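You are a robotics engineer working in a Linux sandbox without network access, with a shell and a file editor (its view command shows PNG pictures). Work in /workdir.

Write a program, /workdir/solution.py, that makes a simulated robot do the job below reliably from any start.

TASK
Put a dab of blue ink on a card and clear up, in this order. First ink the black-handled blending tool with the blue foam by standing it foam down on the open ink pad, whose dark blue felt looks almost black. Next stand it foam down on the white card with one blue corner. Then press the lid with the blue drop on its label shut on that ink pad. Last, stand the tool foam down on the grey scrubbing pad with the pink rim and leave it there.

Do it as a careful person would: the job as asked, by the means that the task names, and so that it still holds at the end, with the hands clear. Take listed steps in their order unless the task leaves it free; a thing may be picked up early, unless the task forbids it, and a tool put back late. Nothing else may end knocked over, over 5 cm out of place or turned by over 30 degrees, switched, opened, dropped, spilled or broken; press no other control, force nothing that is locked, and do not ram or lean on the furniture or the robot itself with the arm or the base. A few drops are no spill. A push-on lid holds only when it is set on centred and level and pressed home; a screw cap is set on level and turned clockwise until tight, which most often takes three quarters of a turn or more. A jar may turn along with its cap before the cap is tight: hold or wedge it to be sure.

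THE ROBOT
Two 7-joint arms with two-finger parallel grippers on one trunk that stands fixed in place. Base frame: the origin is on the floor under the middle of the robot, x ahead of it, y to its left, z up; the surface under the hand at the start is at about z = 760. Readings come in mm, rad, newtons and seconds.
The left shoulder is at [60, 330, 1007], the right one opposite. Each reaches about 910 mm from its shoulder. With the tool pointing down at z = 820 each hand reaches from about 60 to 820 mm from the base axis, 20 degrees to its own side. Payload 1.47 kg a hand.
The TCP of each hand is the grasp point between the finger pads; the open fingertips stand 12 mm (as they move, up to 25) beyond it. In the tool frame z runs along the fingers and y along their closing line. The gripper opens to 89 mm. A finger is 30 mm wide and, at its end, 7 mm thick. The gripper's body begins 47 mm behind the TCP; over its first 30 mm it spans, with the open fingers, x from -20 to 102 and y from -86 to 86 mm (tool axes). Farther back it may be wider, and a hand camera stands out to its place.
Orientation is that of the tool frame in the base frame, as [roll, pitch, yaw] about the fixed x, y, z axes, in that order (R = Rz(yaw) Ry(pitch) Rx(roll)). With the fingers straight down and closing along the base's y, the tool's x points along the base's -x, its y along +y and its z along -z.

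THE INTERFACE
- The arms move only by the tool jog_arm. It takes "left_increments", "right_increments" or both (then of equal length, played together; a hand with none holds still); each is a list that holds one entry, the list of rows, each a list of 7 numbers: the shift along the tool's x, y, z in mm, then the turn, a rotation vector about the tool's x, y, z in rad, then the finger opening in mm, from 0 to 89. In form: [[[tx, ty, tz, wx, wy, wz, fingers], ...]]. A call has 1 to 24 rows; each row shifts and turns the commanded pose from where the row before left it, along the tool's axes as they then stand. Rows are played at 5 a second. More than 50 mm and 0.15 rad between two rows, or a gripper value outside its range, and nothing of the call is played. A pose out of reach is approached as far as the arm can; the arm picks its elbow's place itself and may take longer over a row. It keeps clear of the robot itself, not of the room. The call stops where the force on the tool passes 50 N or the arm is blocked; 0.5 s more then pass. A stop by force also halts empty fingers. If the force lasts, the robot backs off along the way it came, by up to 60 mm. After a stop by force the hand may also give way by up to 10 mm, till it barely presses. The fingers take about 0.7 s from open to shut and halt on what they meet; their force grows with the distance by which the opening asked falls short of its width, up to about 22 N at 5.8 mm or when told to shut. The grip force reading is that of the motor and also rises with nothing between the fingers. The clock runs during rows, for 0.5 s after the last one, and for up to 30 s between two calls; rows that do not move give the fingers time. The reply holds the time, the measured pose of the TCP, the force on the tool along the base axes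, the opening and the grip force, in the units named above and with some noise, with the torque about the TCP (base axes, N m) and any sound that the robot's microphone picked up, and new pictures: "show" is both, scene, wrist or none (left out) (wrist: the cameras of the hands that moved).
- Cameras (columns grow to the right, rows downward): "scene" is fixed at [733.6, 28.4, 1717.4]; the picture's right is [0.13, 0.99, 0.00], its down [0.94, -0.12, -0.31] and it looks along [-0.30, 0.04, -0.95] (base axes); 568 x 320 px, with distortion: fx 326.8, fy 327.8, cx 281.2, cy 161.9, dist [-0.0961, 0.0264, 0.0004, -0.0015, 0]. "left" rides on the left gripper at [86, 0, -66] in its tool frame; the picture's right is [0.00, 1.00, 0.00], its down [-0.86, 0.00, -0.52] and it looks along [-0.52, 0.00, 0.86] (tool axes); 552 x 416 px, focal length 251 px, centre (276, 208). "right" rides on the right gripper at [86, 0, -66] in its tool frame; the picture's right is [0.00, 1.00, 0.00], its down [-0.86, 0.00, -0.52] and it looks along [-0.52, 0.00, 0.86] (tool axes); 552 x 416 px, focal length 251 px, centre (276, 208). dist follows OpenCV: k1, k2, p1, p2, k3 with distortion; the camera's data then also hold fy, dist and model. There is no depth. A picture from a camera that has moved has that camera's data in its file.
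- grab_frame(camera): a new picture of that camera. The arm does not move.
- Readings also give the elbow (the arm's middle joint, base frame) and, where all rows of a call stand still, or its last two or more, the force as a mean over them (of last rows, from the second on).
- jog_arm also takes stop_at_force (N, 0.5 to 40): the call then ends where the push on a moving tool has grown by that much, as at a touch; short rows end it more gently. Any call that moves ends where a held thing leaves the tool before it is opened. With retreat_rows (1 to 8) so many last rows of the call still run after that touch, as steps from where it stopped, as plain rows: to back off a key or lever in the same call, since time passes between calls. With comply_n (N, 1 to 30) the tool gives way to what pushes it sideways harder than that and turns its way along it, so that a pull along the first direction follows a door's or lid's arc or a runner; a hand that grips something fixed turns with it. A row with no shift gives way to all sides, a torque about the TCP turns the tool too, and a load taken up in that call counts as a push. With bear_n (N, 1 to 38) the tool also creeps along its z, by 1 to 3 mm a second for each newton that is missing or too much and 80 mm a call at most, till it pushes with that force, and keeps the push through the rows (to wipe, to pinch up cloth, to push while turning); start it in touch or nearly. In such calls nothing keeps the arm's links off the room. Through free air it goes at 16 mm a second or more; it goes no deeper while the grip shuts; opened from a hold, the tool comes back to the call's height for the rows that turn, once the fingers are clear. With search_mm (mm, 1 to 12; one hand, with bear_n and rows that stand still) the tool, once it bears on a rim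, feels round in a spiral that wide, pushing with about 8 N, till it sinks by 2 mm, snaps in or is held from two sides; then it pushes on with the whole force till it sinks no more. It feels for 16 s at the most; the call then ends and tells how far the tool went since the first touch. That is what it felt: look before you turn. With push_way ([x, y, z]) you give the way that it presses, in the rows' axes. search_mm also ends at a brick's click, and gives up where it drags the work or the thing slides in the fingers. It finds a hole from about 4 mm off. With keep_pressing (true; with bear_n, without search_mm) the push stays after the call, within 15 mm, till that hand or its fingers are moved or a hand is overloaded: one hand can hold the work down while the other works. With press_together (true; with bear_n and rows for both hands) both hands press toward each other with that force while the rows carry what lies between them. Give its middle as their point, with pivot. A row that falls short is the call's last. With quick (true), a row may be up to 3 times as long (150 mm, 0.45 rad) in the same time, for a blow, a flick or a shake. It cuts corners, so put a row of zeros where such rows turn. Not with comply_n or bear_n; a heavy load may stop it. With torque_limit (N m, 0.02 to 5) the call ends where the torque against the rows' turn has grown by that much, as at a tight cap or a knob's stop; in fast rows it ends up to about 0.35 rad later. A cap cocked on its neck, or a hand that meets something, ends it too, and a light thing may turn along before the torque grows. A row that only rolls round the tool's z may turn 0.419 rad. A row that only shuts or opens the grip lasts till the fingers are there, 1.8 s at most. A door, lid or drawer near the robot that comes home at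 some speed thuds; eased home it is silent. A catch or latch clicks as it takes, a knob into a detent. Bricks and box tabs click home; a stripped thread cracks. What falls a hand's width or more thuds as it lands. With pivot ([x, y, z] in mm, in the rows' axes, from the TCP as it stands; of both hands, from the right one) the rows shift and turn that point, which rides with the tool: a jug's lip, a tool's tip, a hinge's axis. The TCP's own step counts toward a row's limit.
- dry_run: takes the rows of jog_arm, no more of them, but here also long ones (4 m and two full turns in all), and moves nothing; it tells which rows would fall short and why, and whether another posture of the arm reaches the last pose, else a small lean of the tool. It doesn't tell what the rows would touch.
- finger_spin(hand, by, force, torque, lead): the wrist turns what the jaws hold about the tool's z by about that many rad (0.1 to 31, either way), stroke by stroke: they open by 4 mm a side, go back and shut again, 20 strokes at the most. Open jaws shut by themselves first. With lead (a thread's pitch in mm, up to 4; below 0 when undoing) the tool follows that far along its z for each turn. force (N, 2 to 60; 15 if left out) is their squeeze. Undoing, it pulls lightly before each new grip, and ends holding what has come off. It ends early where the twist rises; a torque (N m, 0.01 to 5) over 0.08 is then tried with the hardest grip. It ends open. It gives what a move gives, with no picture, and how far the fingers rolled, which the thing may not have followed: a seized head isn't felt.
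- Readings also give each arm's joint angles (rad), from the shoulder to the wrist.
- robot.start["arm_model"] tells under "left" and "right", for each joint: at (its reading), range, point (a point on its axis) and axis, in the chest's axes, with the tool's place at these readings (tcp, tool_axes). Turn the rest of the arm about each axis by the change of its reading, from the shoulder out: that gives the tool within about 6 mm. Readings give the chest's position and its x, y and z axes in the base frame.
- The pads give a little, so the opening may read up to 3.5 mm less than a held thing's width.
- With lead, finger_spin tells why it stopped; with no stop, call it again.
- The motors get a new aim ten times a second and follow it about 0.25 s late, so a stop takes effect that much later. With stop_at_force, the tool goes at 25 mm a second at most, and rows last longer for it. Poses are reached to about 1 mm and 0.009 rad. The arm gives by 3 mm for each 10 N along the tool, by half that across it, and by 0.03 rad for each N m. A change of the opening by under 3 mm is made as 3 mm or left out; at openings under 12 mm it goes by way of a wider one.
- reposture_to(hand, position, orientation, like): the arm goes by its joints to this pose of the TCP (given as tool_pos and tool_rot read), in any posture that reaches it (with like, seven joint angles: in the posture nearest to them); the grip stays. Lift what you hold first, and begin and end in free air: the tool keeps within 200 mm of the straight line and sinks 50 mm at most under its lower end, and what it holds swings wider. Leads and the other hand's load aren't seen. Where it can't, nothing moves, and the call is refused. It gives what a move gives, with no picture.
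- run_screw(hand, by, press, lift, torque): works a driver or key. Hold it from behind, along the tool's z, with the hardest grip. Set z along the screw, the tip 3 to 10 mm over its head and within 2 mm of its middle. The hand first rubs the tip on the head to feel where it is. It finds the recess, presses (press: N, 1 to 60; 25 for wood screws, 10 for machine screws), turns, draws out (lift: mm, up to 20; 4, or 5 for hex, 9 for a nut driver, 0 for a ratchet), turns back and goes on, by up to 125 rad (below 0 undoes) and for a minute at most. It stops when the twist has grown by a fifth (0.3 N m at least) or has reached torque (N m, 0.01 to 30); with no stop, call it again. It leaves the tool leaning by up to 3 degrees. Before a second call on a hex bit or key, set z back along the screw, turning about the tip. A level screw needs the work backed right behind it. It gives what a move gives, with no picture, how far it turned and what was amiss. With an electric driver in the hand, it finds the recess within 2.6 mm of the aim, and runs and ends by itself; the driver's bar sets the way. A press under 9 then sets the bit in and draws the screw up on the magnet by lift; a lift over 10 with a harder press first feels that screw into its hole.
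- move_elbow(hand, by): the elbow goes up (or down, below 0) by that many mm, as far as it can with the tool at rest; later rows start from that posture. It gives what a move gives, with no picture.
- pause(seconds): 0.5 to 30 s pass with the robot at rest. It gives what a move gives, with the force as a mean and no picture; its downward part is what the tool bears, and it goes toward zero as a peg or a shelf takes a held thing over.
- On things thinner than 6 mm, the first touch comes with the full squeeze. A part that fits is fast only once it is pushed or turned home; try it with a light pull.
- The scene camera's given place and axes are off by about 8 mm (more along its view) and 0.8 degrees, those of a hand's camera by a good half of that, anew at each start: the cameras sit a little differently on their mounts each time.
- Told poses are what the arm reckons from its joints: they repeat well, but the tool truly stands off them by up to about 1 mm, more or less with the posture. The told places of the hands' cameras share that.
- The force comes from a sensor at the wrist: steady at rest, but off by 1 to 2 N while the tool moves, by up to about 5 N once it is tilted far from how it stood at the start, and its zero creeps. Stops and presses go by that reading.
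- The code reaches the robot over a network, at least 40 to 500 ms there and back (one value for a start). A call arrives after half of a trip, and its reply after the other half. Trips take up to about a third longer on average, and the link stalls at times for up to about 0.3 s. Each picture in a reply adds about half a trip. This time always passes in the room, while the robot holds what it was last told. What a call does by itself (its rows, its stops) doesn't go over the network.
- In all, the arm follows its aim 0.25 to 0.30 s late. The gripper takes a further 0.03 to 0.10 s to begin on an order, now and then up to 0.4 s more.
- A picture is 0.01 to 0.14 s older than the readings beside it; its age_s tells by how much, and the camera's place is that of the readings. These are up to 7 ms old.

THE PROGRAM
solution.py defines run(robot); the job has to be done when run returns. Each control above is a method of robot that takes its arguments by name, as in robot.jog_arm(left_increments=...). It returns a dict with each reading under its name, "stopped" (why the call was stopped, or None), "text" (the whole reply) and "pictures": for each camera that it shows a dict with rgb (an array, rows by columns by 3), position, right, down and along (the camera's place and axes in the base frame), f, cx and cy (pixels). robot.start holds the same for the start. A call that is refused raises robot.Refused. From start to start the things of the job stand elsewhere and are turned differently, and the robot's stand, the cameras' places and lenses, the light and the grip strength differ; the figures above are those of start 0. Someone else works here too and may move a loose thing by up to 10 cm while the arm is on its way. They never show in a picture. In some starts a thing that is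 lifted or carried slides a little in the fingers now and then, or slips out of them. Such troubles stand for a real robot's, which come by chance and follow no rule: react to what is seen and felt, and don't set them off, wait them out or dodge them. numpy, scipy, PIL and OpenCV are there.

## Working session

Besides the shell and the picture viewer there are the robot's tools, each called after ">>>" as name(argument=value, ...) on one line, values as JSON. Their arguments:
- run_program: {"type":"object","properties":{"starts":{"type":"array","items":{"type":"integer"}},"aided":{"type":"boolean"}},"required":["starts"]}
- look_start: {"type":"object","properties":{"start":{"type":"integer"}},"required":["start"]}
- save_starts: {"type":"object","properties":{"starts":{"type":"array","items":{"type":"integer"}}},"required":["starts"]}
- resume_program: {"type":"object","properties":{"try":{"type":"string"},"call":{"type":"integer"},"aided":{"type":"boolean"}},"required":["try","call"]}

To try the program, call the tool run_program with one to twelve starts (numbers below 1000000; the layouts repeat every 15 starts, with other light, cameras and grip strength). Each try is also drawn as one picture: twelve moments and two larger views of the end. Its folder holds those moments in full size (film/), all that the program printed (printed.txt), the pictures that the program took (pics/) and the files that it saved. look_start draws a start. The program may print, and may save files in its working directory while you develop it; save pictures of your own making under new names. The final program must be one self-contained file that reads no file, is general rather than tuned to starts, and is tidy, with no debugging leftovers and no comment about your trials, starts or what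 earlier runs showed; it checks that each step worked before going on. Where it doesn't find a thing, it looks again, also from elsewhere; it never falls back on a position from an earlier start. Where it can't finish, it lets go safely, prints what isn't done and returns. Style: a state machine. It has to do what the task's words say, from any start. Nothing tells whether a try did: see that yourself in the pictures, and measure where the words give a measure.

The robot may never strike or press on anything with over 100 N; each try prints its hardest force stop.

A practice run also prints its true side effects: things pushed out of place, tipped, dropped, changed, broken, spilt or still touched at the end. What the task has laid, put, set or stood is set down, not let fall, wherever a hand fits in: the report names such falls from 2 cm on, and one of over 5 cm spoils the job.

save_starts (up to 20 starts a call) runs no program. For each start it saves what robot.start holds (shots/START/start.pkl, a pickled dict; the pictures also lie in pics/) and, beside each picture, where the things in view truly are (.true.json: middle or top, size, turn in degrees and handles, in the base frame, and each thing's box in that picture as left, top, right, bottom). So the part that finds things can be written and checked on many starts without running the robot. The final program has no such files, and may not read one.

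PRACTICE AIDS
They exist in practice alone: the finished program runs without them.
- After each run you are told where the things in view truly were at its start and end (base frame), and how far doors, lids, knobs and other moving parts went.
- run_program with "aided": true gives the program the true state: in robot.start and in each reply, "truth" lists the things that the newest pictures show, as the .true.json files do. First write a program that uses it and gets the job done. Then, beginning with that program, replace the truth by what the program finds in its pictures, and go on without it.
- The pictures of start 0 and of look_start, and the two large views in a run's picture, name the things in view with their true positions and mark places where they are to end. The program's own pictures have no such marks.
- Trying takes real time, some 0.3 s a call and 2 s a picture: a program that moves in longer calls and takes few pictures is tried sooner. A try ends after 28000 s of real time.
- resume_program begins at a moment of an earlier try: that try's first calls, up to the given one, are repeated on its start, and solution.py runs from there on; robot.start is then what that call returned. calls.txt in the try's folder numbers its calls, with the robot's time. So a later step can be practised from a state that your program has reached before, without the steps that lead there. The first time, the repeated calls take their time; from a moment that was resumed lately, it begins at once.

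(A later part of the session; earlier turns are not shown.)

```bash
cd /workdir && sed -n 520,950p solution.py
```

```text
def find_in_hand(view, thing, expected):
    """The pose of a held thing, which may have slid or swung between the fingers; or None."""
    matcher = Matcher(thing, [view], expected.p)
    hand, between = view.hand, expected.inverse()(view.hand([0, 0, 15]))
    slips = [np.r_[hand.R @ [x, 0, z], hand.R[:, 1] * swing]
             for x, z, swing in itertools.product((0, -7, 7), (0, -7, 7, 14), (0, -0.25, 0.25, -0.5, 0.5))]
    pose = max((expected.nudged(slip, between) for slip in slips),
               key=lambda pose: matcher.score(pose) - 20 * norm(pose.p - expected.p))
    if thing is LID:
        ways = np.array([np.r_[5 * hand.R[:, 0], 0, 0, 0], np.r_[5 * hand.R[:, 2], 0, 0, 0],
                         np.r_[0, 0, 0, 0.12 * hand.R[:, 1]]])
        return trace(view, LID, expected, FREE_DOUBT) or trace(view, LID, matcher.refine(pose, ways), FREE_DOUBT)
    pose = matcher.refine(pose, tool_ways(pose))
    return pose if matcher.accepts(pose, 0.3) else None


# ---------------------------------------------------------------------- arms

REACH = 642                  # from the shoulder to the middle of the wrist, nearly stretched
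WRIST_LENGTH = 247           # from the TCP back to the wrist's last bend
WRIST_OFFSET = 76            # of that bend from the hand's axis
ROLL_LIMIT = rad(158)
OPEN = 89


def attitude(yaw, lean):
    """The hand's axes with the camera on the side of yaw and the fingers leaning that way."""
    return turn(yaw * UP) @ turn([0, -lean, 0]) @ np.diag([1.0, -1.0, -1.0])


def swing_and_twist(R):
    """The hand's axes as a swing away from straight down, followed by a twist about the vertical."""
    swing = swing_to(-R[:, 2])
    twist = bearing(turn(-swing) @ R[:, 0])
    return turn(-twist * UP) @ swing, twist


def angle_between(one, other):
    return np.arccos(np.clip((np.trace(one.R.T @ other.R) - 1) / 2, -1, 1))


def hand_at(point, R, own_point):
    """The pose with axes R that has its own_point at point."""
    return Pose(point - R @ own_point, R)


def finger_corner(opening):
    """The lowest point of the fingers of a leaning hand."""
    return np.array([-15.5, 0.0, fingertip(opening)])


@functools.lru_cache
def hand_points(opening):
    """Points that fill the fingers, and points that fill the rest of the hand."""
    def block(*limits):
        half = np.array(list(itertools.product(
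            *(np.linspace(low, high, int((high - low) / 12) + 2) for low, high in limits))))
        return np.vstack([half, half * [1, -1, 1]])
    gap = opening / 2
    return block((-15.5, 15.5), (gap, gap + 8), (-20, fingertip(opening))), np.vstack([
        block((-20, 20), (gap, gap + 30), (-47, -20)), block((-20, 20), (0, gap + 42), (-80, -47)),
        block((20, 102), (0, 45), (-90, -47)), block((-48, 48), (0, 55), (-170, -80))])


class Arm:
    """One arm with its gripper and camera, and what it holds."""

    def __init__(self, robot, name):
        self.robot, self.name, self.reply = robot, name, robot.start
        self.side = 1 if name == 'left' else -1
        self.shoulder = np.array(robot.start['chest position']) + [60, 330 * self.side, 0]
        self.lens = self.pose.inverse() * told_pose(robot.start['pictures'][name])
        self.mount, self.hue, self.calibrated = np.zeros(6), None, False
        self.grip = OPEN
        self.load = self.held = None      # the thing in the fingers, and its pose in the hand's frame
        self.parked = self.heard_snap = False

    def reading(self, name):
        return self.reply[f'{self.name}_{name}']

    @property
    def pose(self):
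        return Pose(self.reading('tool_pos'), Rotation.from_euler('xyz', self.reading('tool_rot')).as_matrix())

    def direction(self, point):
        return bearing(point - self.shoulder)

    def roll(self, pose):
        """About how far the last joint is turned in this pose."""
        return wrap(swing_and_twist(pose.R)[1] - self.direction(pose([0, 0, -WRIST_LENGTH])))

    def strain(self, pose):
        """0 for an easy pose, more toward the arm's limits, infinite beyond them."""
        wrist = pose.inverse()(self.shoulder) + [0, 0, WRIST_LENGTH]
        stretch = np.hypot(wrist[2], norm(wrist[:2]) - WRIST_OFFSET)
        roll = abs(self.roll(pose))
        if stretch > REACH or roll > ROLL_LIMIT:
            return np.inf
        return max(0, stretch - REACH + 50) / 25 + (roll / ROLL_LIMIT) ** 2

    def aimed_at(self, spot, distance, yaw, lean):
        """The pose in which the camera looks at the spot."""
        return hand_at(spot, attitude(yaw, lean), self.lens([0, 0, distance]))

    def way(self, start, goal, pivot):
        """Poses from start to goal, with the hand's point pivot going straight."""
        (swing, twist), (last_swing, last_twist) = swing_and_twist(start.R), swing_and_twist(goal.R)
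        roll = self.roll(start)
        if norm(start.p - self.pose.p) < 5:      # near half a turn, only the joint tells which way round
            joint = self.side * self.reading('joint angles')[6]
            roll = joint + wrap(roll - joint)
        turned = wrap(last_twist - self.roll(goal) - twist + roll) + self.roll(goal) - roll
        count = 1 + int(max(norm(goal.p - start.p) / 40, (abs(turned) + norm(last_swing - swing)) / 0.13))
        poses = []
        for t in np.linspace(0, 1, count + 1):
            R = turn((twist + t * turned) * UP) @ turn(swing + t * (last_swing - swing)) @ attitude(0, 0)
            poses.append(hand_at(start(pivot) + t * (goal(pivot) - start(pivot)), R, pivot))
        return poses

    def is_cramped(self):
        """Is this a posture from which reaching out may wind a joint to its stop?"""
        joints = np.array(self.reading('joint angles'))
        return joints[1] < 0.05 or np.abs(joints[[0, 2, 4]]).max() > 2.1

    def unwind(self, goal):
        """Go to the goal by the joints, ending with the elbow up and the wrist unwound."""
        self.parked = False
        angles = Rotation.from_matrix(goal.R).as_euler('xyz').tolist()
        roomy = [-self.side * float(self.direction(goal.p)), 0.4, 0, 1.6, 0, 1.2, 0]
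        self.reply = self.robot.reposture_to(hand=self.name, position=goal.p.tolist(), orientation=angles, like=roomy)
        if self.reply['stopped']:
            raise Trouble(f'the {self.name} arm was stopped: {self.reply["stopped"]}')

    def points(self):
        """Points that fill the hand and its load."""
        load = [self.held(points) for points in self.load.body] if self.load else []
        return np.vstack([*hand_points(round(self.reading('opening'))), *load])

    def play(self, poses, step=48, **options):
        """Go through the poses by rows of at most step mm. Tells why that was stopped, if so."""
        rows = []
        for before, pose in zip([self.pose] + poses, poses):
            change = before.inverse() * pose
            spin = Rotation.from_matrix(change.R).as_rotvec()
            count = 1 + int(max(norm(change.p) / step, norm(spin) / 0.145))
            rows += [np.r_[turn(-spin * k / count) @ change.p / count, spin / count, self.grip].tolist()
                     for k in range(count)]
        self.parked = False
        for first in range(0, len(rows), 24):
            self.reply = self.robot.jog_arm(**{f'{self.name}_increments': [rows[first:first + 24]]}, **options)
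            self.heard_snap |= 'snap' in self.reply['text']
            if self.reply['stopped']:
                break
        return self.reply['stopped']

    def move(self, *poses, within=6.0):
        """Move through free air and come to rest at the last pose."""
        goal = poses[-1]
        for _ in range(4):
            stopped = self.play([*poses, goal, goal])
            if self.load and (stopped or not self.holds()):
                self.play([self.pose] * 4)
                self.check_load()
            if stopped:
                raise Trouble(f'the {self.name} arm was stopped: {stopped}')
            if np.abs(self.pose.p - goal.p).max() < within:
                return
            poses = [goal]
        if norm(self.pose.p - goal.p) > 6:
            raise Trouble(f'the {self.name} arm fell short of its aim')

    def rise(self, by):
        self.move(self.pose.shifted(by * UP))

    def lower(self, z, force, creep):
        """Lower the TCP to z, the last creep mm slowly. Tells whether it met that force first."""
        start = self.pose
        heights = np.r_[np.arange(start.p[2], z + creep, -4.5), np.arange(min(z + creep, start.p[2]), z, -1.2), z, z]
        touched = self.play([start.shifted((h - start.p[2]) * UP) for h in heights[1:]], stop_at_force=force)
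        self.check_load()
        return bool(touched)

    def press(self, z, force):
        """Push down on something that the TCP meets at z, till it snaps or bears that force, and ease off.

        The arm bends under the load, so each step also gives way sideways. Tells whether the push was made.
        """
        idle, steps = np.array(self.reading('force')), []
        self.heard_snap = pushed = False
        while not pushed and len(steps) < 22 and self.pose.p[2] > z - 8:
            load = self.reading('force') - idle
            if load[2] > 8 and self.pose.p[2] > z + 5:
                break
            pushed = self.heard_snap or load[2] > force
            steps.append(np.r_[0.3 * load[:2], -2.5])
            if self.play([self.pose.shifted(steps[-1])] * 3):
                return False
        self.play([self.pose.shifted(-back) for back in np.cumsum(steps[::-1], 0)])
        return pushed

    def set_grip(self, opening):
        self.grip = opening
        self.play([self.pose] * 2)

    def take(self, thing, pose, least, most):
        """Shut the fingers on a thing that lies at pose and is least to most mm wide."""
        self.set_grip(0)
        if not least < self.reading('opening') < most:
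            raise Trouble(f'the fingers missed the {thing.name}')
        self.load, self.held = thing, self.pose.inverse() * pose

    def holds(self):
        return self.load is not None and self.reading('opening') > (55 if self.load is LID else 5)

    def check_load(self):
        if self.load and not self.holds():
            raise Trouble(f'the {self.load.name} slipped out of the fingers')

    def let_go(self):
        self.load = None
        self.set_grip(min(OPEN, max(self.grip, self.reading('opening') + 24)))

    def look(self):
        picture = self.robot.grab_frame(camera=self.name)['pictures'][self.name]
        view = View(picture, self.lens, self.reading('opening'), self.mount, self.hue)
        self.hue = view.hue
        return view


# ------------------------------------------------------------------- the job

TOLD_DESK = 760.0
CARRY_HEIGHT = 33            # over the desk: a load is carried just over the flat things
TRAVEL_HEIGHT = 112          # an empty hand passes over a tool that stands on a pad
LOOK_HEIGHT = 100            # and stays this high to look
PARK_HEIGHT = 235
TOUCH = 3.5                  # N
DAB_FORCE = 9                # a light push takes up the ink and leaves a clear dab
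SNAP_FORCE = 38              # the lid is shut at this push at the latest
TRIES = 14                   # for each step
STEPS_OF_JOB = {PAD: 'stand the tool on the ink pad', CARD: 'stand the tool on the card',
                LID: 'press the lid shut on the ink pad', SCRUBBER: 'leave the tool on the scrubbing pad'}

# Views that tell a camera's mounting apart from the desk's height: shift of
# the spot looked at (ahead, inward), distance, and yaw and lean in degrees.
SURVEY = [(0, 80, 380, 0, 31), (-60, -90, 380, 0, 31), (-60, 60, 230, -85, 5),
          (-60, 0, 220, 0, 0), (30, -60, 230, 85, 5), (40, 0, 220, 0, 50)]
LOOKOUTS = [(600, -150), (650, 150), (480, -330), (480, 330), (450, 0), (760, 0), (720, -300), (760, 300)]
DESK_GRID = np.dstack(np.meshgrid(np.arange(400, 800, 4.0), np.arange(-300, 300, 4.0), TOLD_DESK))


class Job:
    """The state machine. Each state is a method that returns the next state."""

    def __init__(self, robot):
        self.robot = robot
        self.arms = [Arm(robot, 'right'), Arm(robot, 'left')]
        self.arm = self.arms[0]           # the one at work; the other one is parked
        self.desk = TOLD_DESK
        self.poses = {}                   # where each thing was seen last
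        self.todo = list(STEPS_OF_JOB)
        self.bare = np.zeros(DESK_GRID.shape[:2], bool)
        self.blocked = []                 # where the fingers met something on their way down
        self.tries = self.misses = 0
        self.tool_in_doubt = False
        self.taken_at = None              # the hand's pose where it took its load
        self.errand = None                # where the tool in the hand is to go: thing, spot, upright or not
        self.placed_on = None             # the thing on which the tool was set down last
        self.lid_pressed = self.lid_laid_aside = False

    def run(self):
        state = self.next_step
        while state:
            try:
                state = state()
            except (Trouble, self.robot.Refused) as trouble:
                print(f'{state.__name__}: {trouble}')
                self.misses += 1
                self.tool_in_doubt = True
                state = {self.recover: self.next_step, self.finish: None}.get(state, self.recover)
        for step in self.todo:
            print('Not done:', STEPS_OF_JOB[step])
        if not self.todo:
            print('All done.')

    # ---- states

    def next_step(self):
        self.tries += 1
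        if not self.todo or self.tries > TRIES:
            return self.finish
        if not all(arm.calibrated for arm in self.arms):
            return self.survey
        return self.inspect_lid if self.todo[0] is LID else self.inspect_tool

    def survey(self):
        """Calibrate one hand camera, and find in its pictures what they show."""
        self.use(next(arm for arm in reversed(self.arms) if not arm.calibrated))
        arm = self.arm
        middle = np.array([620, 130 * arm.side, self.desk])
        views = []
        for ahead, inward, distance, yaw, lean in SURVEY:
            spot = middle + [ahead, -inward * arm.side, 0]
            self.travel(arm.aimed_at(spot, distance, arm.direction(middle) + arm.side * rad(yaw), rad(lean)))
            views.append(arm.look())
        arm.mount, self.desk = calibrate(views, middle)
        arm.calibrated = True
        for view in views:
            self.bare |= bare_desk(view, DESK_GRID)
        for thing in (TOOL, PAD, CARD, LID, SCRUBBER):
            sights = [(search(view, thing, self.desk, self.poses.get(thing)), view) for view in views]
            sights = [(norm(pose.p - view.eye.p), pose) for pose, view in sights if pose]
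            if sights:
                self.poses[thing] = min(sights, key=lambda sight: sight[0])[1]
        self.tries = 0
        return self.next_step

    def inspect_tool(self):
        """See how the tool stands or lies, and with that whether the step is done."""
        view = self.find_tool()
        target = self.todo[0]
        if self.placed_on is target and self.stands_on(target):
            self.follow(view, target)
            if self.stands_on(target):
                self.step_done()
                if not self.todo or self.todo[0] is LID:
                    return self.next_step
        self.find(self.todo[0])
        return self.take_tool

    def take_tool(self):
        arm, grasp, opening, self.errand = self.plan_tool()
        self.use(arm)
        planned = self.poses[TOOL]
        self.travel(grasp.shifted(50 * UP), opening)
        matcher = Matcher(TOOL, [arm.look()], planned.p)
        seen = matcher.refine(planned, SLIDE[:2] if planned.tilt < UPRIGHT else SLIDE)
        if not matcher.accepts(seen, 0.4) or norm(seen.p - planned.p) > 12:
            raise Trouble('the tool is not where it was')
        self.poses[TOOL], self.placed_on = seen, None
        self.grasp(TOOL, seen * planned.inverse() * grasp, 7, 36)
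        return self.place_tool

    def place_tool(self):
        """Carry the tool to its place, look at both once more, and set it down."""
        arm = self.arm
        target, spot, upright = self.errand
        for attempt in range(6):
            if target:
                spot = self.spot_on(target)
            _, goal = self.plan_rest(arm, arm.pose, arm.held, spot, upright, 3 if attempt else 0.7)
            if goal is None:
                raise Trouble('the place for the tool is out of reach')
            hover = goal.shifted(max(14, self.desk + CARRY_HEIGHT - spot[2]) * UP)
            error = (arm.pose * arm.held).p - (hover * arm.held).p
            if attempt and norm(error[:2]) < 6 and angle_between(arm.pose, hover) < 0.1:
                break
            self.travel(hover)
            view = self.look(target)
            if target and not self.follow(view, target):
                raise Trouble(f'the {target.name} is not where it was')
        else:
            raise Trouble('the tool did not come to rest over its place')
        arm.move(hover, within=1.2)
        if not arm.lower(goal.p[2] - 9, TOUCH, 15):
            raise Trouble('the tool met nothing to rest on')
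        if arm.pose.p[2] > goal.p[2] + 9:
            raise Trouble('the tool met something on its way down')
        if target in (PAD, CARD):
            arm.lower(arm.pose.p[2] - 16, DAB_FORCE, 16)
        self.placed_on = target
        self.release()
        return self.next_step

    def inspect_lid(self):
        """See where the lid is, and with that what is left to do about it."""
        if self.tool_in_doubt:
            self.find_tool()
        lid = self.find_lid()
        height = lid.p[2] - self.desk
        seated = lid.tilt < rad(2.1) and 3 < height < SEAT_HEIGHT + 2.8
        if height < 3:
            self.find(PAD)
        elif seated or PAD not in self.poses or norm(lid.p - self.poses[PAD].p) > 80:
            self.poses[PAD] = level(np.r_[lid.p[:2], self.desk], lid.yaw)
        if not seated:
            self.lid_pressed = False
            return self.take_lid
        if not self.lid_pressed:
            return self.press_lid
        self.step_done()
        return self.next_step

    def take_lid(self):
        plan = self.plan_lid()
        if plan is None:
            return self.make_room
        arm, grasp = plan
        self.use(arm)
        planned = self.poses[LID]
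        self.travel(grasp.shifted(45 * UP), LID_OPENING)
        self.grasp(LID, self.lid_still_there(arm.look()) * planned.inverse() * grasp, 59, 74)
        self.lid_laid_aside = False
        return self.seat_lid

    def make_room(self):
        """The tool stands in the way of the lid's work: see to it that it is moved."""
        self.find(CARD)
        self.find_tool()
        return self.take_tool

    def seat_lid(self):
        """Hook one lowered corner of the lid over the pad's rim, draw it tight, and level the lid.

        The light pad slides into that corner, which takes up the error of measuring.
        """
        arm = self.arm
        seat = min(self.seats(self.measure_pad()), key=lambda seat: angle_between(seat, arm.pose * arm.held))

        def hooked(corner, outward, up, tilt):
            lid = turn(swing_to(corner * [0.07, 0.105, 0] * tilt + UP))
            pivot = corner * SLEEVE_CORNER
            return seat * hand_at(pivot + corner * [outward, outward, up], lid, pivot) * arm.held.inverse()

        corner = min((np.array([x, y, 1]) for x in (-1, 1) for y in (-1, 1)),
                     key=lambda corner: self.cost(arm, hooked(corner, 0, 0, 1), OPEN, (TOOL,)))
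        arm.move(hooked(corner, 1.7, CARRY_HEIGHT - SEAT_HEIGHT, 1))
        self.look(PAD)
        arm.move(hooked(corner, 1.7, 13, 1), within=0.6)
```

```bash
cd /workdir && sed -n 950,1372p solution.py
```

```text
        arm.move(hooked(corner, 1.7, 13, 1), within=0.6)
        self.check_lid_grip()
        low = hooked(corner, 1.7, 1.4, 1).p[2]
        if arm.lower(low, TOUCH, 8) and arm.pose.p[2] > low + 2.5:
            raise Trouble('the lid met the rim of the ink pad')
        stages = [(0, 1.4, 1), (-1.5, 1.4, 1), (-3, 1.4, 1), (-3, 1.4, 1),
                  (-3.4, 1.4, 0.7), (-3.8, 1.4, 0.4), (-4.2, 1.4, 0), (-4.2, 0.7, 0), (-4.2, 0, 0), (-4.2, 0, 0)]
        arm.play([hooked(corner, *stage) for stage in stages], stop_at_force=2 * TOUCH)
        self.release()
        return self.next_step

    def press_lid(self):
        """Press on the middle of the lid with the shut fingers till it snaps."""
        planned = self.poses[LID]
        arm, press = self.plan_press()
        self.use(arm)
        self.travel(press.shifted(35 * UP), OPEN)
        press = press.shifted((self.lid_still_there(arm.look()).p - planned.p) * [1, 1, 0])
        arm.grip = 0
        arm.move(press.shifted(20 * UP))
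        arm.move(press.shifted(3 * UP), within=1.5)
        self.lid_pressed = arm.press(press.p[2], SNAP_FORCE) or arm.heard_snap
        if arm.heard_snap:
            print('The lid snapped home.')
        return self.next_step

    def recover(self):
        """Set down what the hand still holds: the tool where it was taken, the lid on a bare place."""
        arm = self.arm
        if arm.holds():
            rest = self.taken_at
            if arm.load is LID:
                rest = self.plan_rest(arm, arm.pose, arm.held, self.free_spot(arm.pose.p), True, 3)[1] or rest
                self.lid_laid_aside = True
            with contextlib.suppress(Trouble):
                self.travel(rest.shifted(20 * UP))
        if arm.holds():
            with contextlib.suppress(Trouble):
                gap = arm.pose(arm.points())[:, 2].min() - self.desk
                arm.lower(arm.pose.p[2] - gap - 5, TOUCH, 40)
        self.release()
        return self.next_step

    def finish(self):
        self.park()
        return None

    def step_done(self):
        print('Done:', STEPS_OF_JOB[self.todo.pop(0)])
        self.tries = 0

    # ---- moving

    def use(self, arm):
        """Make this the arm at work, with the other one out of its way."""
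        other = self.arms[arm is self.arms[0]]
        if not other.parked:
            self.arm = other
            self.park()
        self.arm = arm

    def park(self):
        self.swing_over(400, 600 * self.arm.side)
        self.arm.parked = True

    def swing_over(self, x, y):
        """Take the empty hand high up and over to this place, ending in a roomy posture."""
        arm = self.arm
        place = np.array([x, y, self.desk + PARK_HEIGHT])
        goal = Pose(place, attitude(arm.direction(place), 0))
        if arm.pose.p[2] < place[2] - 20:
            arm.play([arm.pose.shifted((place[2] - arm.pose.p[2]) * UP)])
        try:
            arm.unwind(goal)
        except self.robot.Refused:
            self.cross(goal, OPEN)

    def travel(self, goal, opening=OPEN):
        if not self.arm.load and self.arm.is_cramped():
            self.swing_over(630, 230 * self.arm.side)
        self.cross(goal, opening)

    def cross(self, goal, opening):
        """Go up as far as needed, over to the goal and down to it."""
        arm = self.arm
        points = arm.points()
        way = arm.way(arm.pose, goal, arm.held(arm.load.middle) if arm.load else np.zeros(3))
        for height in (CARRY_HEIGHT, TRAVEL_HEIGHT) if arm.load else (TRAVEL_HEIGHT,):
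            raised = [pose.shifted(max(0, self.desk + height - pose(points)[:, 2].min()) * UP) for pose in way]
            if arm.load is not LID or not any(self.touches(pose(points), TOOL) for pose in raised):
                break
        if raised[0].p[2] > way[0].p[2] + 5:
            arm.move(raised[0])
        if not arm.load:
            arm.grip = opening
        arm.move(*raised[1:], raised[-1], goal)

    def grasp(self, thing, grasp, least, most):
        """Come straight down to the grasp and shut the fingers."""
        arm = self.arm
        arm.move(Pose(np.r_[grasp.p[:2], arm.pose.p[2] - 10], grasp.R), within=0.9)
        if arm.lower(grasp.p[2], TOUCH + 1, 5):
            if arm.pose.p[2] > grasp.p[2] + 7:
                self.blocked.append(grasp.p)
                raise Trouble(f'the fingers met something over the {thing.name}')
            arm.rise(2.5)
        self.taken_at = arm.pose
        arm.take(thing, self.poses[thing], least, most)
        del self.poses[thing]

    def check_lid_grip(self):
        if self.arm.reading('opening') < SKIRT_GRIP:
            raise Trouble('the lid sits badly in the fingers')

    def release(self):
        """Open the fingers and draw the hand straight up."""
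        arm = self.arm
        if arm.load:
            pose = arm.pose * arm.held
            self.poses[arm.load] = pose if arm.holds() else level(np.r_[pose.p[:2], self.desk], pose.yaw)
        arm.let_go()
        arm.rise(max(0, self.desk + TRAVEL_HEIGHT - arm.pose(arm.points())[:, 2].min()))

    # ---- looking

    def look(self, thing):
        """A view in which to see the thing. A load is measured anew in it; it and the tool are left out."""
        arm = self.arm
        view = arm.look()
        if arm.load:
            pose = find_in_hand(view, arm.load, view.hand * arm.held)
            if pose:
                arm.held = view.hand.inverse() * pose
            view.hide(arm.load.body, view.hand * arm.held)
        if TOOL in self.poses and thing is not TOOL:
            view.hide(TOOL.body, self.poses[TOOL])
        return view

    def look_at(self, thing, spot, distance, unlike=None):
        """A view of the spot, by the working hand if that reaches: from above, or else unlike a given view."""
        spot = np.r_[spot[:2], self.desk]
        side = (0, 30, -30)[self.misses % 3]      # after a miss, from another side
        options = []
        for arm, yaw, lean in itertools.product(self.arms, range(-60, 61, 30), (5, 22, 31, 40, 50, 60)):
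            pose = arm.aimed_at(spot, distance, arm.direction(spot) + rad(yaw), rad(lean))
            along = (pose * arm.lens).R[:, 2]
            too_low = self.desk + LOOK_HEIGHT - pose(arm.points())[:, 2].min()
            pose = pose.shifted(along / along[2] * max(0, too_low))
            if unlike is None or along @ unlike.eye.R[:, 2] < np.cos(rad(24)):
                cost = arm.strain(pose) + abs(lean - 31) / 20 + abs(yaw - side) / 30 + 3 * (arm is not self.arm)
                options.append((cost, arm, pose))
        cost, arm, pose = min(options, key=lambda option: option[0])
        if np.isfinite(cost):
            self.use(arm)
            self.travel(pose)
        return self.look(thing)

    def find(self, thing, distance=250):
        """Look for a thing where it was, then from higher up, then all over the desk."""
        last = self.poses.get(thing)
        lookouts = [(spot, 400) for spot in LOOKOUTS]
        if last:
            lookouts.sort(key=lambda lookout: norm(lookout[0] - last.p[:2]))
            lookouts = [(last.p, distance), (last.p - [30, 0, 0], 380)] + lookouts
        for spot, height in lookouts:
            view = self.look_at(thing, spot, height)
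            pose = search(view, thing, self.desk, last)
            if pose and height > distance:
                view = self.look_at(thing, pose.p, distance)
                pose = search(view, thing, self.desk, pose)
            if pose:
                self.poses[thing] = pose
                return view
        raise Trouble(f'the {thing.name} is nowhere to be seen')

    def follow(self, view, thing):
        """Bring a flat thing's pose up to date from a view. Tells whether the view shows it."""
        last = self.poses[thing]
        matcher = Matcher(thing, [view], last.p)
        pose = matcher.refine(last, SLIDE)
        shift = norm(pose.p - last.p)
        if shift > 25 or not matcher.accepts(pose, 0.3 if shift < 8 else 0.45):
            pose = search(view, thing, self.desk, last)
        if pose:
            self.poses[thing] = pose
        return pose is not None

    def find_tool(self):
        """Measure the tool in two views from above. Gives the last view, with the tool left out."""
        self.use(self.arm_for(TOOL))
        for _ in range(3):
            first = self.find(TOOL, 240)
            rough = self.poses[TOOL]
            matcher = Matcher(TOOL, [first, self.look_at(TOOL, rough.p, 240, first)], rough.p)
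            ray = (first.eye.p - rough.p) / (first.eye.p - rough.p)[2]
            pose = max((rough.shifted(z * ray) for z in range(-16, 21, 4)), key=matcher.score)
            pose = matcher.refine(pose, tool_ways(pose))
            if matcher.accepts(pose, 0.5):
                self.poses[TOOL], self.tool_in_doubt = pose, False
                first.hide(TOOL.body, pose)
                return first
            self.misses += 1
        raise Trouble('the tool could not be measured')

    def find_lid(self):
        self.use(self.arm_for(LID))
        for distance in (210, 240, 280):
            view = self.find(LID, distance)
            if self.trace_lid(view):
                return self.poses[LID]
            self.misses += 1
        raise Trouble('the lid could not be measured')

    def measure_pad(self):
        """The exact pose of the open pad, from a view that also shows the lid in the hand."""
        for _ in range(4):
            self.check_lid_grip()
            before = self.poses[PAD]
            plan = self.plan_seat(self.arm, self.arm.held)
            if plan is None:
                raise Trouble('the ink pad is out of reach')
            self.travel(plan[1])
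            self.check_lid_grip()
            view = self.look(PAD)
            if not self.follow(view, PAD):
                raise Trouble('the ink pad is not where it was')
            pad = trace(view, PAD, self.poses[PAD], FLAT_DOUBT)
            if pad and norm(pad.p - before.p) < 12 and abs(pad.p[2] - self.desk) < 4:
                return pad
        raise Trouble('the ink pad could not be measured')

    def trace_lid(self, view):
        """Bring the lid's pose up to date from a view. Tells whether it is still about where it was."""
        last = self.poses[LID]
        pose = trace(view, LID, last, FREE_DOUBT)
        if pose and pose.p[2] < self.desk + 2.5:
            pose = level(np.r_[pose.p[:2], self.desk], pose.yaw)
        if pose:
            self.poses[LID] = pose
        return pose is not None and norm((pose.p - last.p)[:2]) < 10

    def lid_still_there(self, view):
        if not self.trace_lid(view):
            raise Trouble('the lid is not where it was')
        return self.poses[LID]

    def stands_on(self, target):
        tool = self.poses[TOOL]
        foot = self.poses[target].inverse()(tool.p)
        room = (FELT if target is PAD else target.size[:2]) / 2 - 12
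        return tool.tilt < UPRIGHT and all(np.abs(foot[:2]) < room) and abs(foot[2] - target.height) < 7

    # ---- planning

    def arm_for(self, thing):
        """The arm that is nearer to a thing; for the tool, also to where it has to go."""
        places = [self.poses[t].p for t in (thing, self.todo[0] if thing is TOOL else PAD) if t in self.poses]
        if not places:
            return self.arm
        return min(self.arms, key=lambda arm: max(norm(p - arm.shoulder) for p in places) - 90 * (arm is self.arm))

    def touches(self, points, thing):
        if thing not in self.poses:
            return False
        own = self.poses[thing].inverse()(points) - thing.middle
        if thing is TOOL:      # its handle is slim, and it is kept well clear of
            radius = np.where(own[:, 2] < -5, 24, 18)
            return bool(((norm(own[:, :2], axis=1) < radius) & (np.abs(own[:, 2]) < TOOL.height / 2 + 8)).any())
        return bool((np.abs(own) < thing.size / 2 + 2).all(1).any())

    def cost(self, arm, pose, opening, beside):
        """How awkward a pose is for the arm, and how near it brings the hand to the things beside."""
        strain = arm.strain(pose)
        if not np.isfinite(strain):
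            return strain
        fingers, body = (pose(points) for points in hand_points(opening))
        if body[:, 2].min() < self.desk + 21 or any(self.touches(body, thing) for thing in beside):
            return np.inf
        if TOOL in beside and self.touches(fingers, TOOL):
            return np.inf
        return (strain + 4 * sum(self.touches(fingers, thing) for thing in beside)
                + 5 * sum(norm(pose.p - place) < 10 for place in self.blocked))

    def spot_on(self, target):
        """Where the tool is to stand: in the middle, but on the card a little away from the lid's work."""
        pose = self.poses[target]
        if target is not CARD:
            return pose([0, 0, target.height])
        others = [self.poses[thing].p for thing in (PAD, LID) if thing in self.poses]
        spots = [pose([x, y, CARD.height]) for x in range(-12, 13, 4) for y in range(-12, 13, 4)]
        return min(spots, key=lambda s: norm(s - pose.p) + sum(3 * max(0, 160 - norm(s - p)) for p in others))

    def free_spot(self, near):
        """A roomy place on the bare desk that both arms reach well, not far from near."""
        points = DESK_GRID.reshape(-1, 3) + (self.desk - TOLD_DESK) * UP
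        room = 4 * cv2.distanceTransform(np.uint8(self.bare), cv2.DIST_L2, 5).ravel()
        for thing, pose in self.poses.items():
            beyond = np.abs(pose.inverse()(points) - thing.middle) - thing.size / 2
            room = np.minimum(room, norm(np.maximum(beyond, 0), axis=1))
        remote = norm(points - [570, 0, self.desk], axis=1) + 0.5 * norm(points - near, axis=1)
        return points[np.argmin(remote - 8 * np.minimum(room, 80))]

    def spots_aside(self):
        """Where the tool would leave room for the lid's work: on the card if possible."""
        tool, lid = self.poses[TOOL], self.poses[LID]
        spots = [self.poses[CARD]([x, y, CARD.height]) for x in (-48, 0, 48) for y in (-32, 32)]
        spots.sort(key=lambda spot: -norm(spot - lid.p))
        found = []
        for spot in spots[:3] + [self.free_spot(2 * tool.p - lid.p)]:
            self.poses[TOOL] = level(spot)
            if self.plan_lid():
                found.append(spot)
        self.poses[TOOL] = tool
        return found

    def tool_grasps(self):
        """The ways to take the tool as it stands or lies: (cost, pose of the hand, opening)."""
        tool = self.poses[TOOL]
        if tool.tilt < UPRIGHT:
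            for yaw, lean in itertools.product(range(-120, 121, 15), (0, 12, 24, 36)):
                yield lean / 20, hand_at(tool(BULB), attitude(rad(yaw), rad(lean)), [0, 0, 3]), 64
            return
        foam_side = bearing(-tool.R[:, 2])
        for lean in (52, 46, 58):      # by the bulb, so aslant that the tool can be stood up
            corner = np.r_[tool(BULB)[:2], max(tool(BULB)[2] - 8, self.desk + 1.5)] + 1.5 * heading(foam_side)
            yield abs(lean - 52) / 6, hand_at(corner, attitude(foam_side, rad(lean)), finger_corner(18)), 40
        for yaw, lean in itertools.product((foam_side, foam_side + np.pi), (0, 12, 24, 36)):      # by the drum
            yield 2 + lean / 20, hand_at(tool(DRUM), attitude(yaw, rad(lean)), [-lean / 8, 0, 16]), 52

    def plan_rest(self, arm, hand, held, spot, upright, turn_cost=0.7):
        """The cost and the hand's pose of the best way to set its load down, or None for the pose.

        The load is set upright, or else the tool is laid with its foam ahead.
        """
        load = hand * held
        if upright:
            rests = [Pose(spot, turn(rad(spin) * UP) @ turn(-swing_to(load.R[:, 2])) @ load.R)
                     for spin in range(0, 360, 8)]
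        else:
            turns = [turn((rad(yaw) - bearing(-load.R[:, 2])) * UP) @ load.R for yaw in range(-45, 46, 15)]
            rests = [hand_at(spot + LYING_HEIGHT * UP, R, DRUM) for R in turns]
        opening, beside = (OPEN, (PAD, TOOL, SCRUBBER)) if arm.load is LID else (40, (PAD, LID, SCRUBBER))
        poses = [rest * held.inverse() for rest in rests]
        costs = [self.cost(arm, pose, opening, beside) + turn_cost * angle_between(pose, hand) for pose in poses]
        return min(costs), poses[np.argmin(costs)] if np.isfinite(min(costs)) else None

    def plan_tool(self):
        """Choose arm, grasp, opening and errand: straight to the tool's place, or else by way of a free spot."""
        tool, target = self.poses[TOOL], self.todo[0]
        if target is LID:
            errands = [(None, spot, True) for spot in self.spots_aside()]
        else:
            errands = [(target, self.spot_on(target), True)]
        if errands:
            errands += [(None, self.free_spot(tool.p), upright) for upright in (True, False)]
        options = [(cost + self.cost(arm, pose, opening, (PAD, LID, SCRUBBER)) + (arm is not self.arm),
                    arm, pose, opening) for cost, pose, opening in self.tool_grasps() for arm in self.arms]
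        options = sorted((option for option in options if np.isfinite(option[0])), key=lambda option: option[0])
        for errand in errands:
            least, plan = np.inf, None
            for cost, arm, pose, opening in options:
                if cost < least:
                    cost += self.plan_rest(arm, pose, pose.inverse() * tool, *errand[1:])[0]
                if cost < least:
                    least, plan = cost, (arm, pose, opening, errand)
            if plan:
                return plan
        raise Trouble('there is no way to get the tool where it has to go')

    @staticmethod
    def seats(pad):
        """The lid's poses on the pad, either way round."""
        return [pad * level(SEAT_HEIGHT * UP, yaw) for yaw in (0, np.pi)]

    def plan_seat(self, arm, held):
        """The cost of the better way to seat the lid, and the pose from which to measure for it."""
        options = []
        for lid, back in itertools.product(self.seats(self.poses[PAD]), (70, 50)):
            seat = lid * held.inverse()
            ahead = heading(swing_and_twist(seat.R)[1])
            lookout = seat.shifted((CARRY_HEIGHT - SEAT_HEIGHT) * UP - back * ahead)
            cost = self.cost(arm, seat, OPEN, (TOOL,)) + self.cost(arm, lookout, 70, (TOOL,)) - back / 40
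            if np.isfinite(cost) and not self.touches((lookout * held)(LID.body[0]), TOOL):
                options.append((cost, lookout))
        return min(options, key=lambda option: option[0], default=None)

    def lid_grasps(self, rolls):
        """The ways to take the lid across its width, with the hand rolled by these angles: (cost, arm, pose)."""
        leans, shifts = (15, 24, 33, 42, 50), (0, 15, 30, -15)
        for yaw, lean, shift, roll in itertools.product((0, np.pi), leans, shifts, rad(rolls)):
            middle = Pose([-shift, 0, LID_OPENING / 2 * abs(roll)], turn([roll, 0, 0]))
            pose = self.poses[LID] * level([0, 0, 0], yaw) * middle * hand_at(
                np.zeros(3), attitude(0, rad(lean)), finger_corner(69))
            for arm in self.arms:
                cost = self.cost(arm, pose, LID_OPENING, (TOOL, PAD, SCRUBBER))
                if np.isfinite(cost):
                    yield cost + abs(lean - 20) / 12 + abs(shift) / 12 + 20 * abs(roll), arm, pose

    def plan_lid(self):
        """The arm and the grasp to seat the lid with, or else at least to move it to a better place; or None."""
        options = []
        for cost, arm, pose in self.lid_grasps([0]):
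            seat = self.plan_seat(arm, pose.inverse() * self.poses[LID])
            if seat:
                options.append((cost + seat[0], arm, pose))
        if not options and not self.lid_laid_aside:
            options = list(self.lid_grasps([0, -7, 7]))
        return min(options, key=lambda option: option[0])[1:] if options else None

    def plan_press(self):
        top = self.poses[LID](LID.height * UP)
        options = []
        for arm, yaw, lean in itertools.product(self.arms, range(-120, 121, 20), (0, 15, 30)):
            pose = hand_at(top, attitude(rad(yaw), rad(lean)), finger_corner(0) * [bool(lean), 1, 1])
            options.append((self.cost(arm, pose, OPEN, (TOOL,)) + lean / 10 + 2 * (arm is not self.arm), arm, pose))
        cost, arm, pose = min(options, key=lambda option: option[0])
        if not np.isfinite(cost):
            raise Trouble('there is no way to press the lid')
        return arm, pose


def run(robot):
    Job(robot).run()
```

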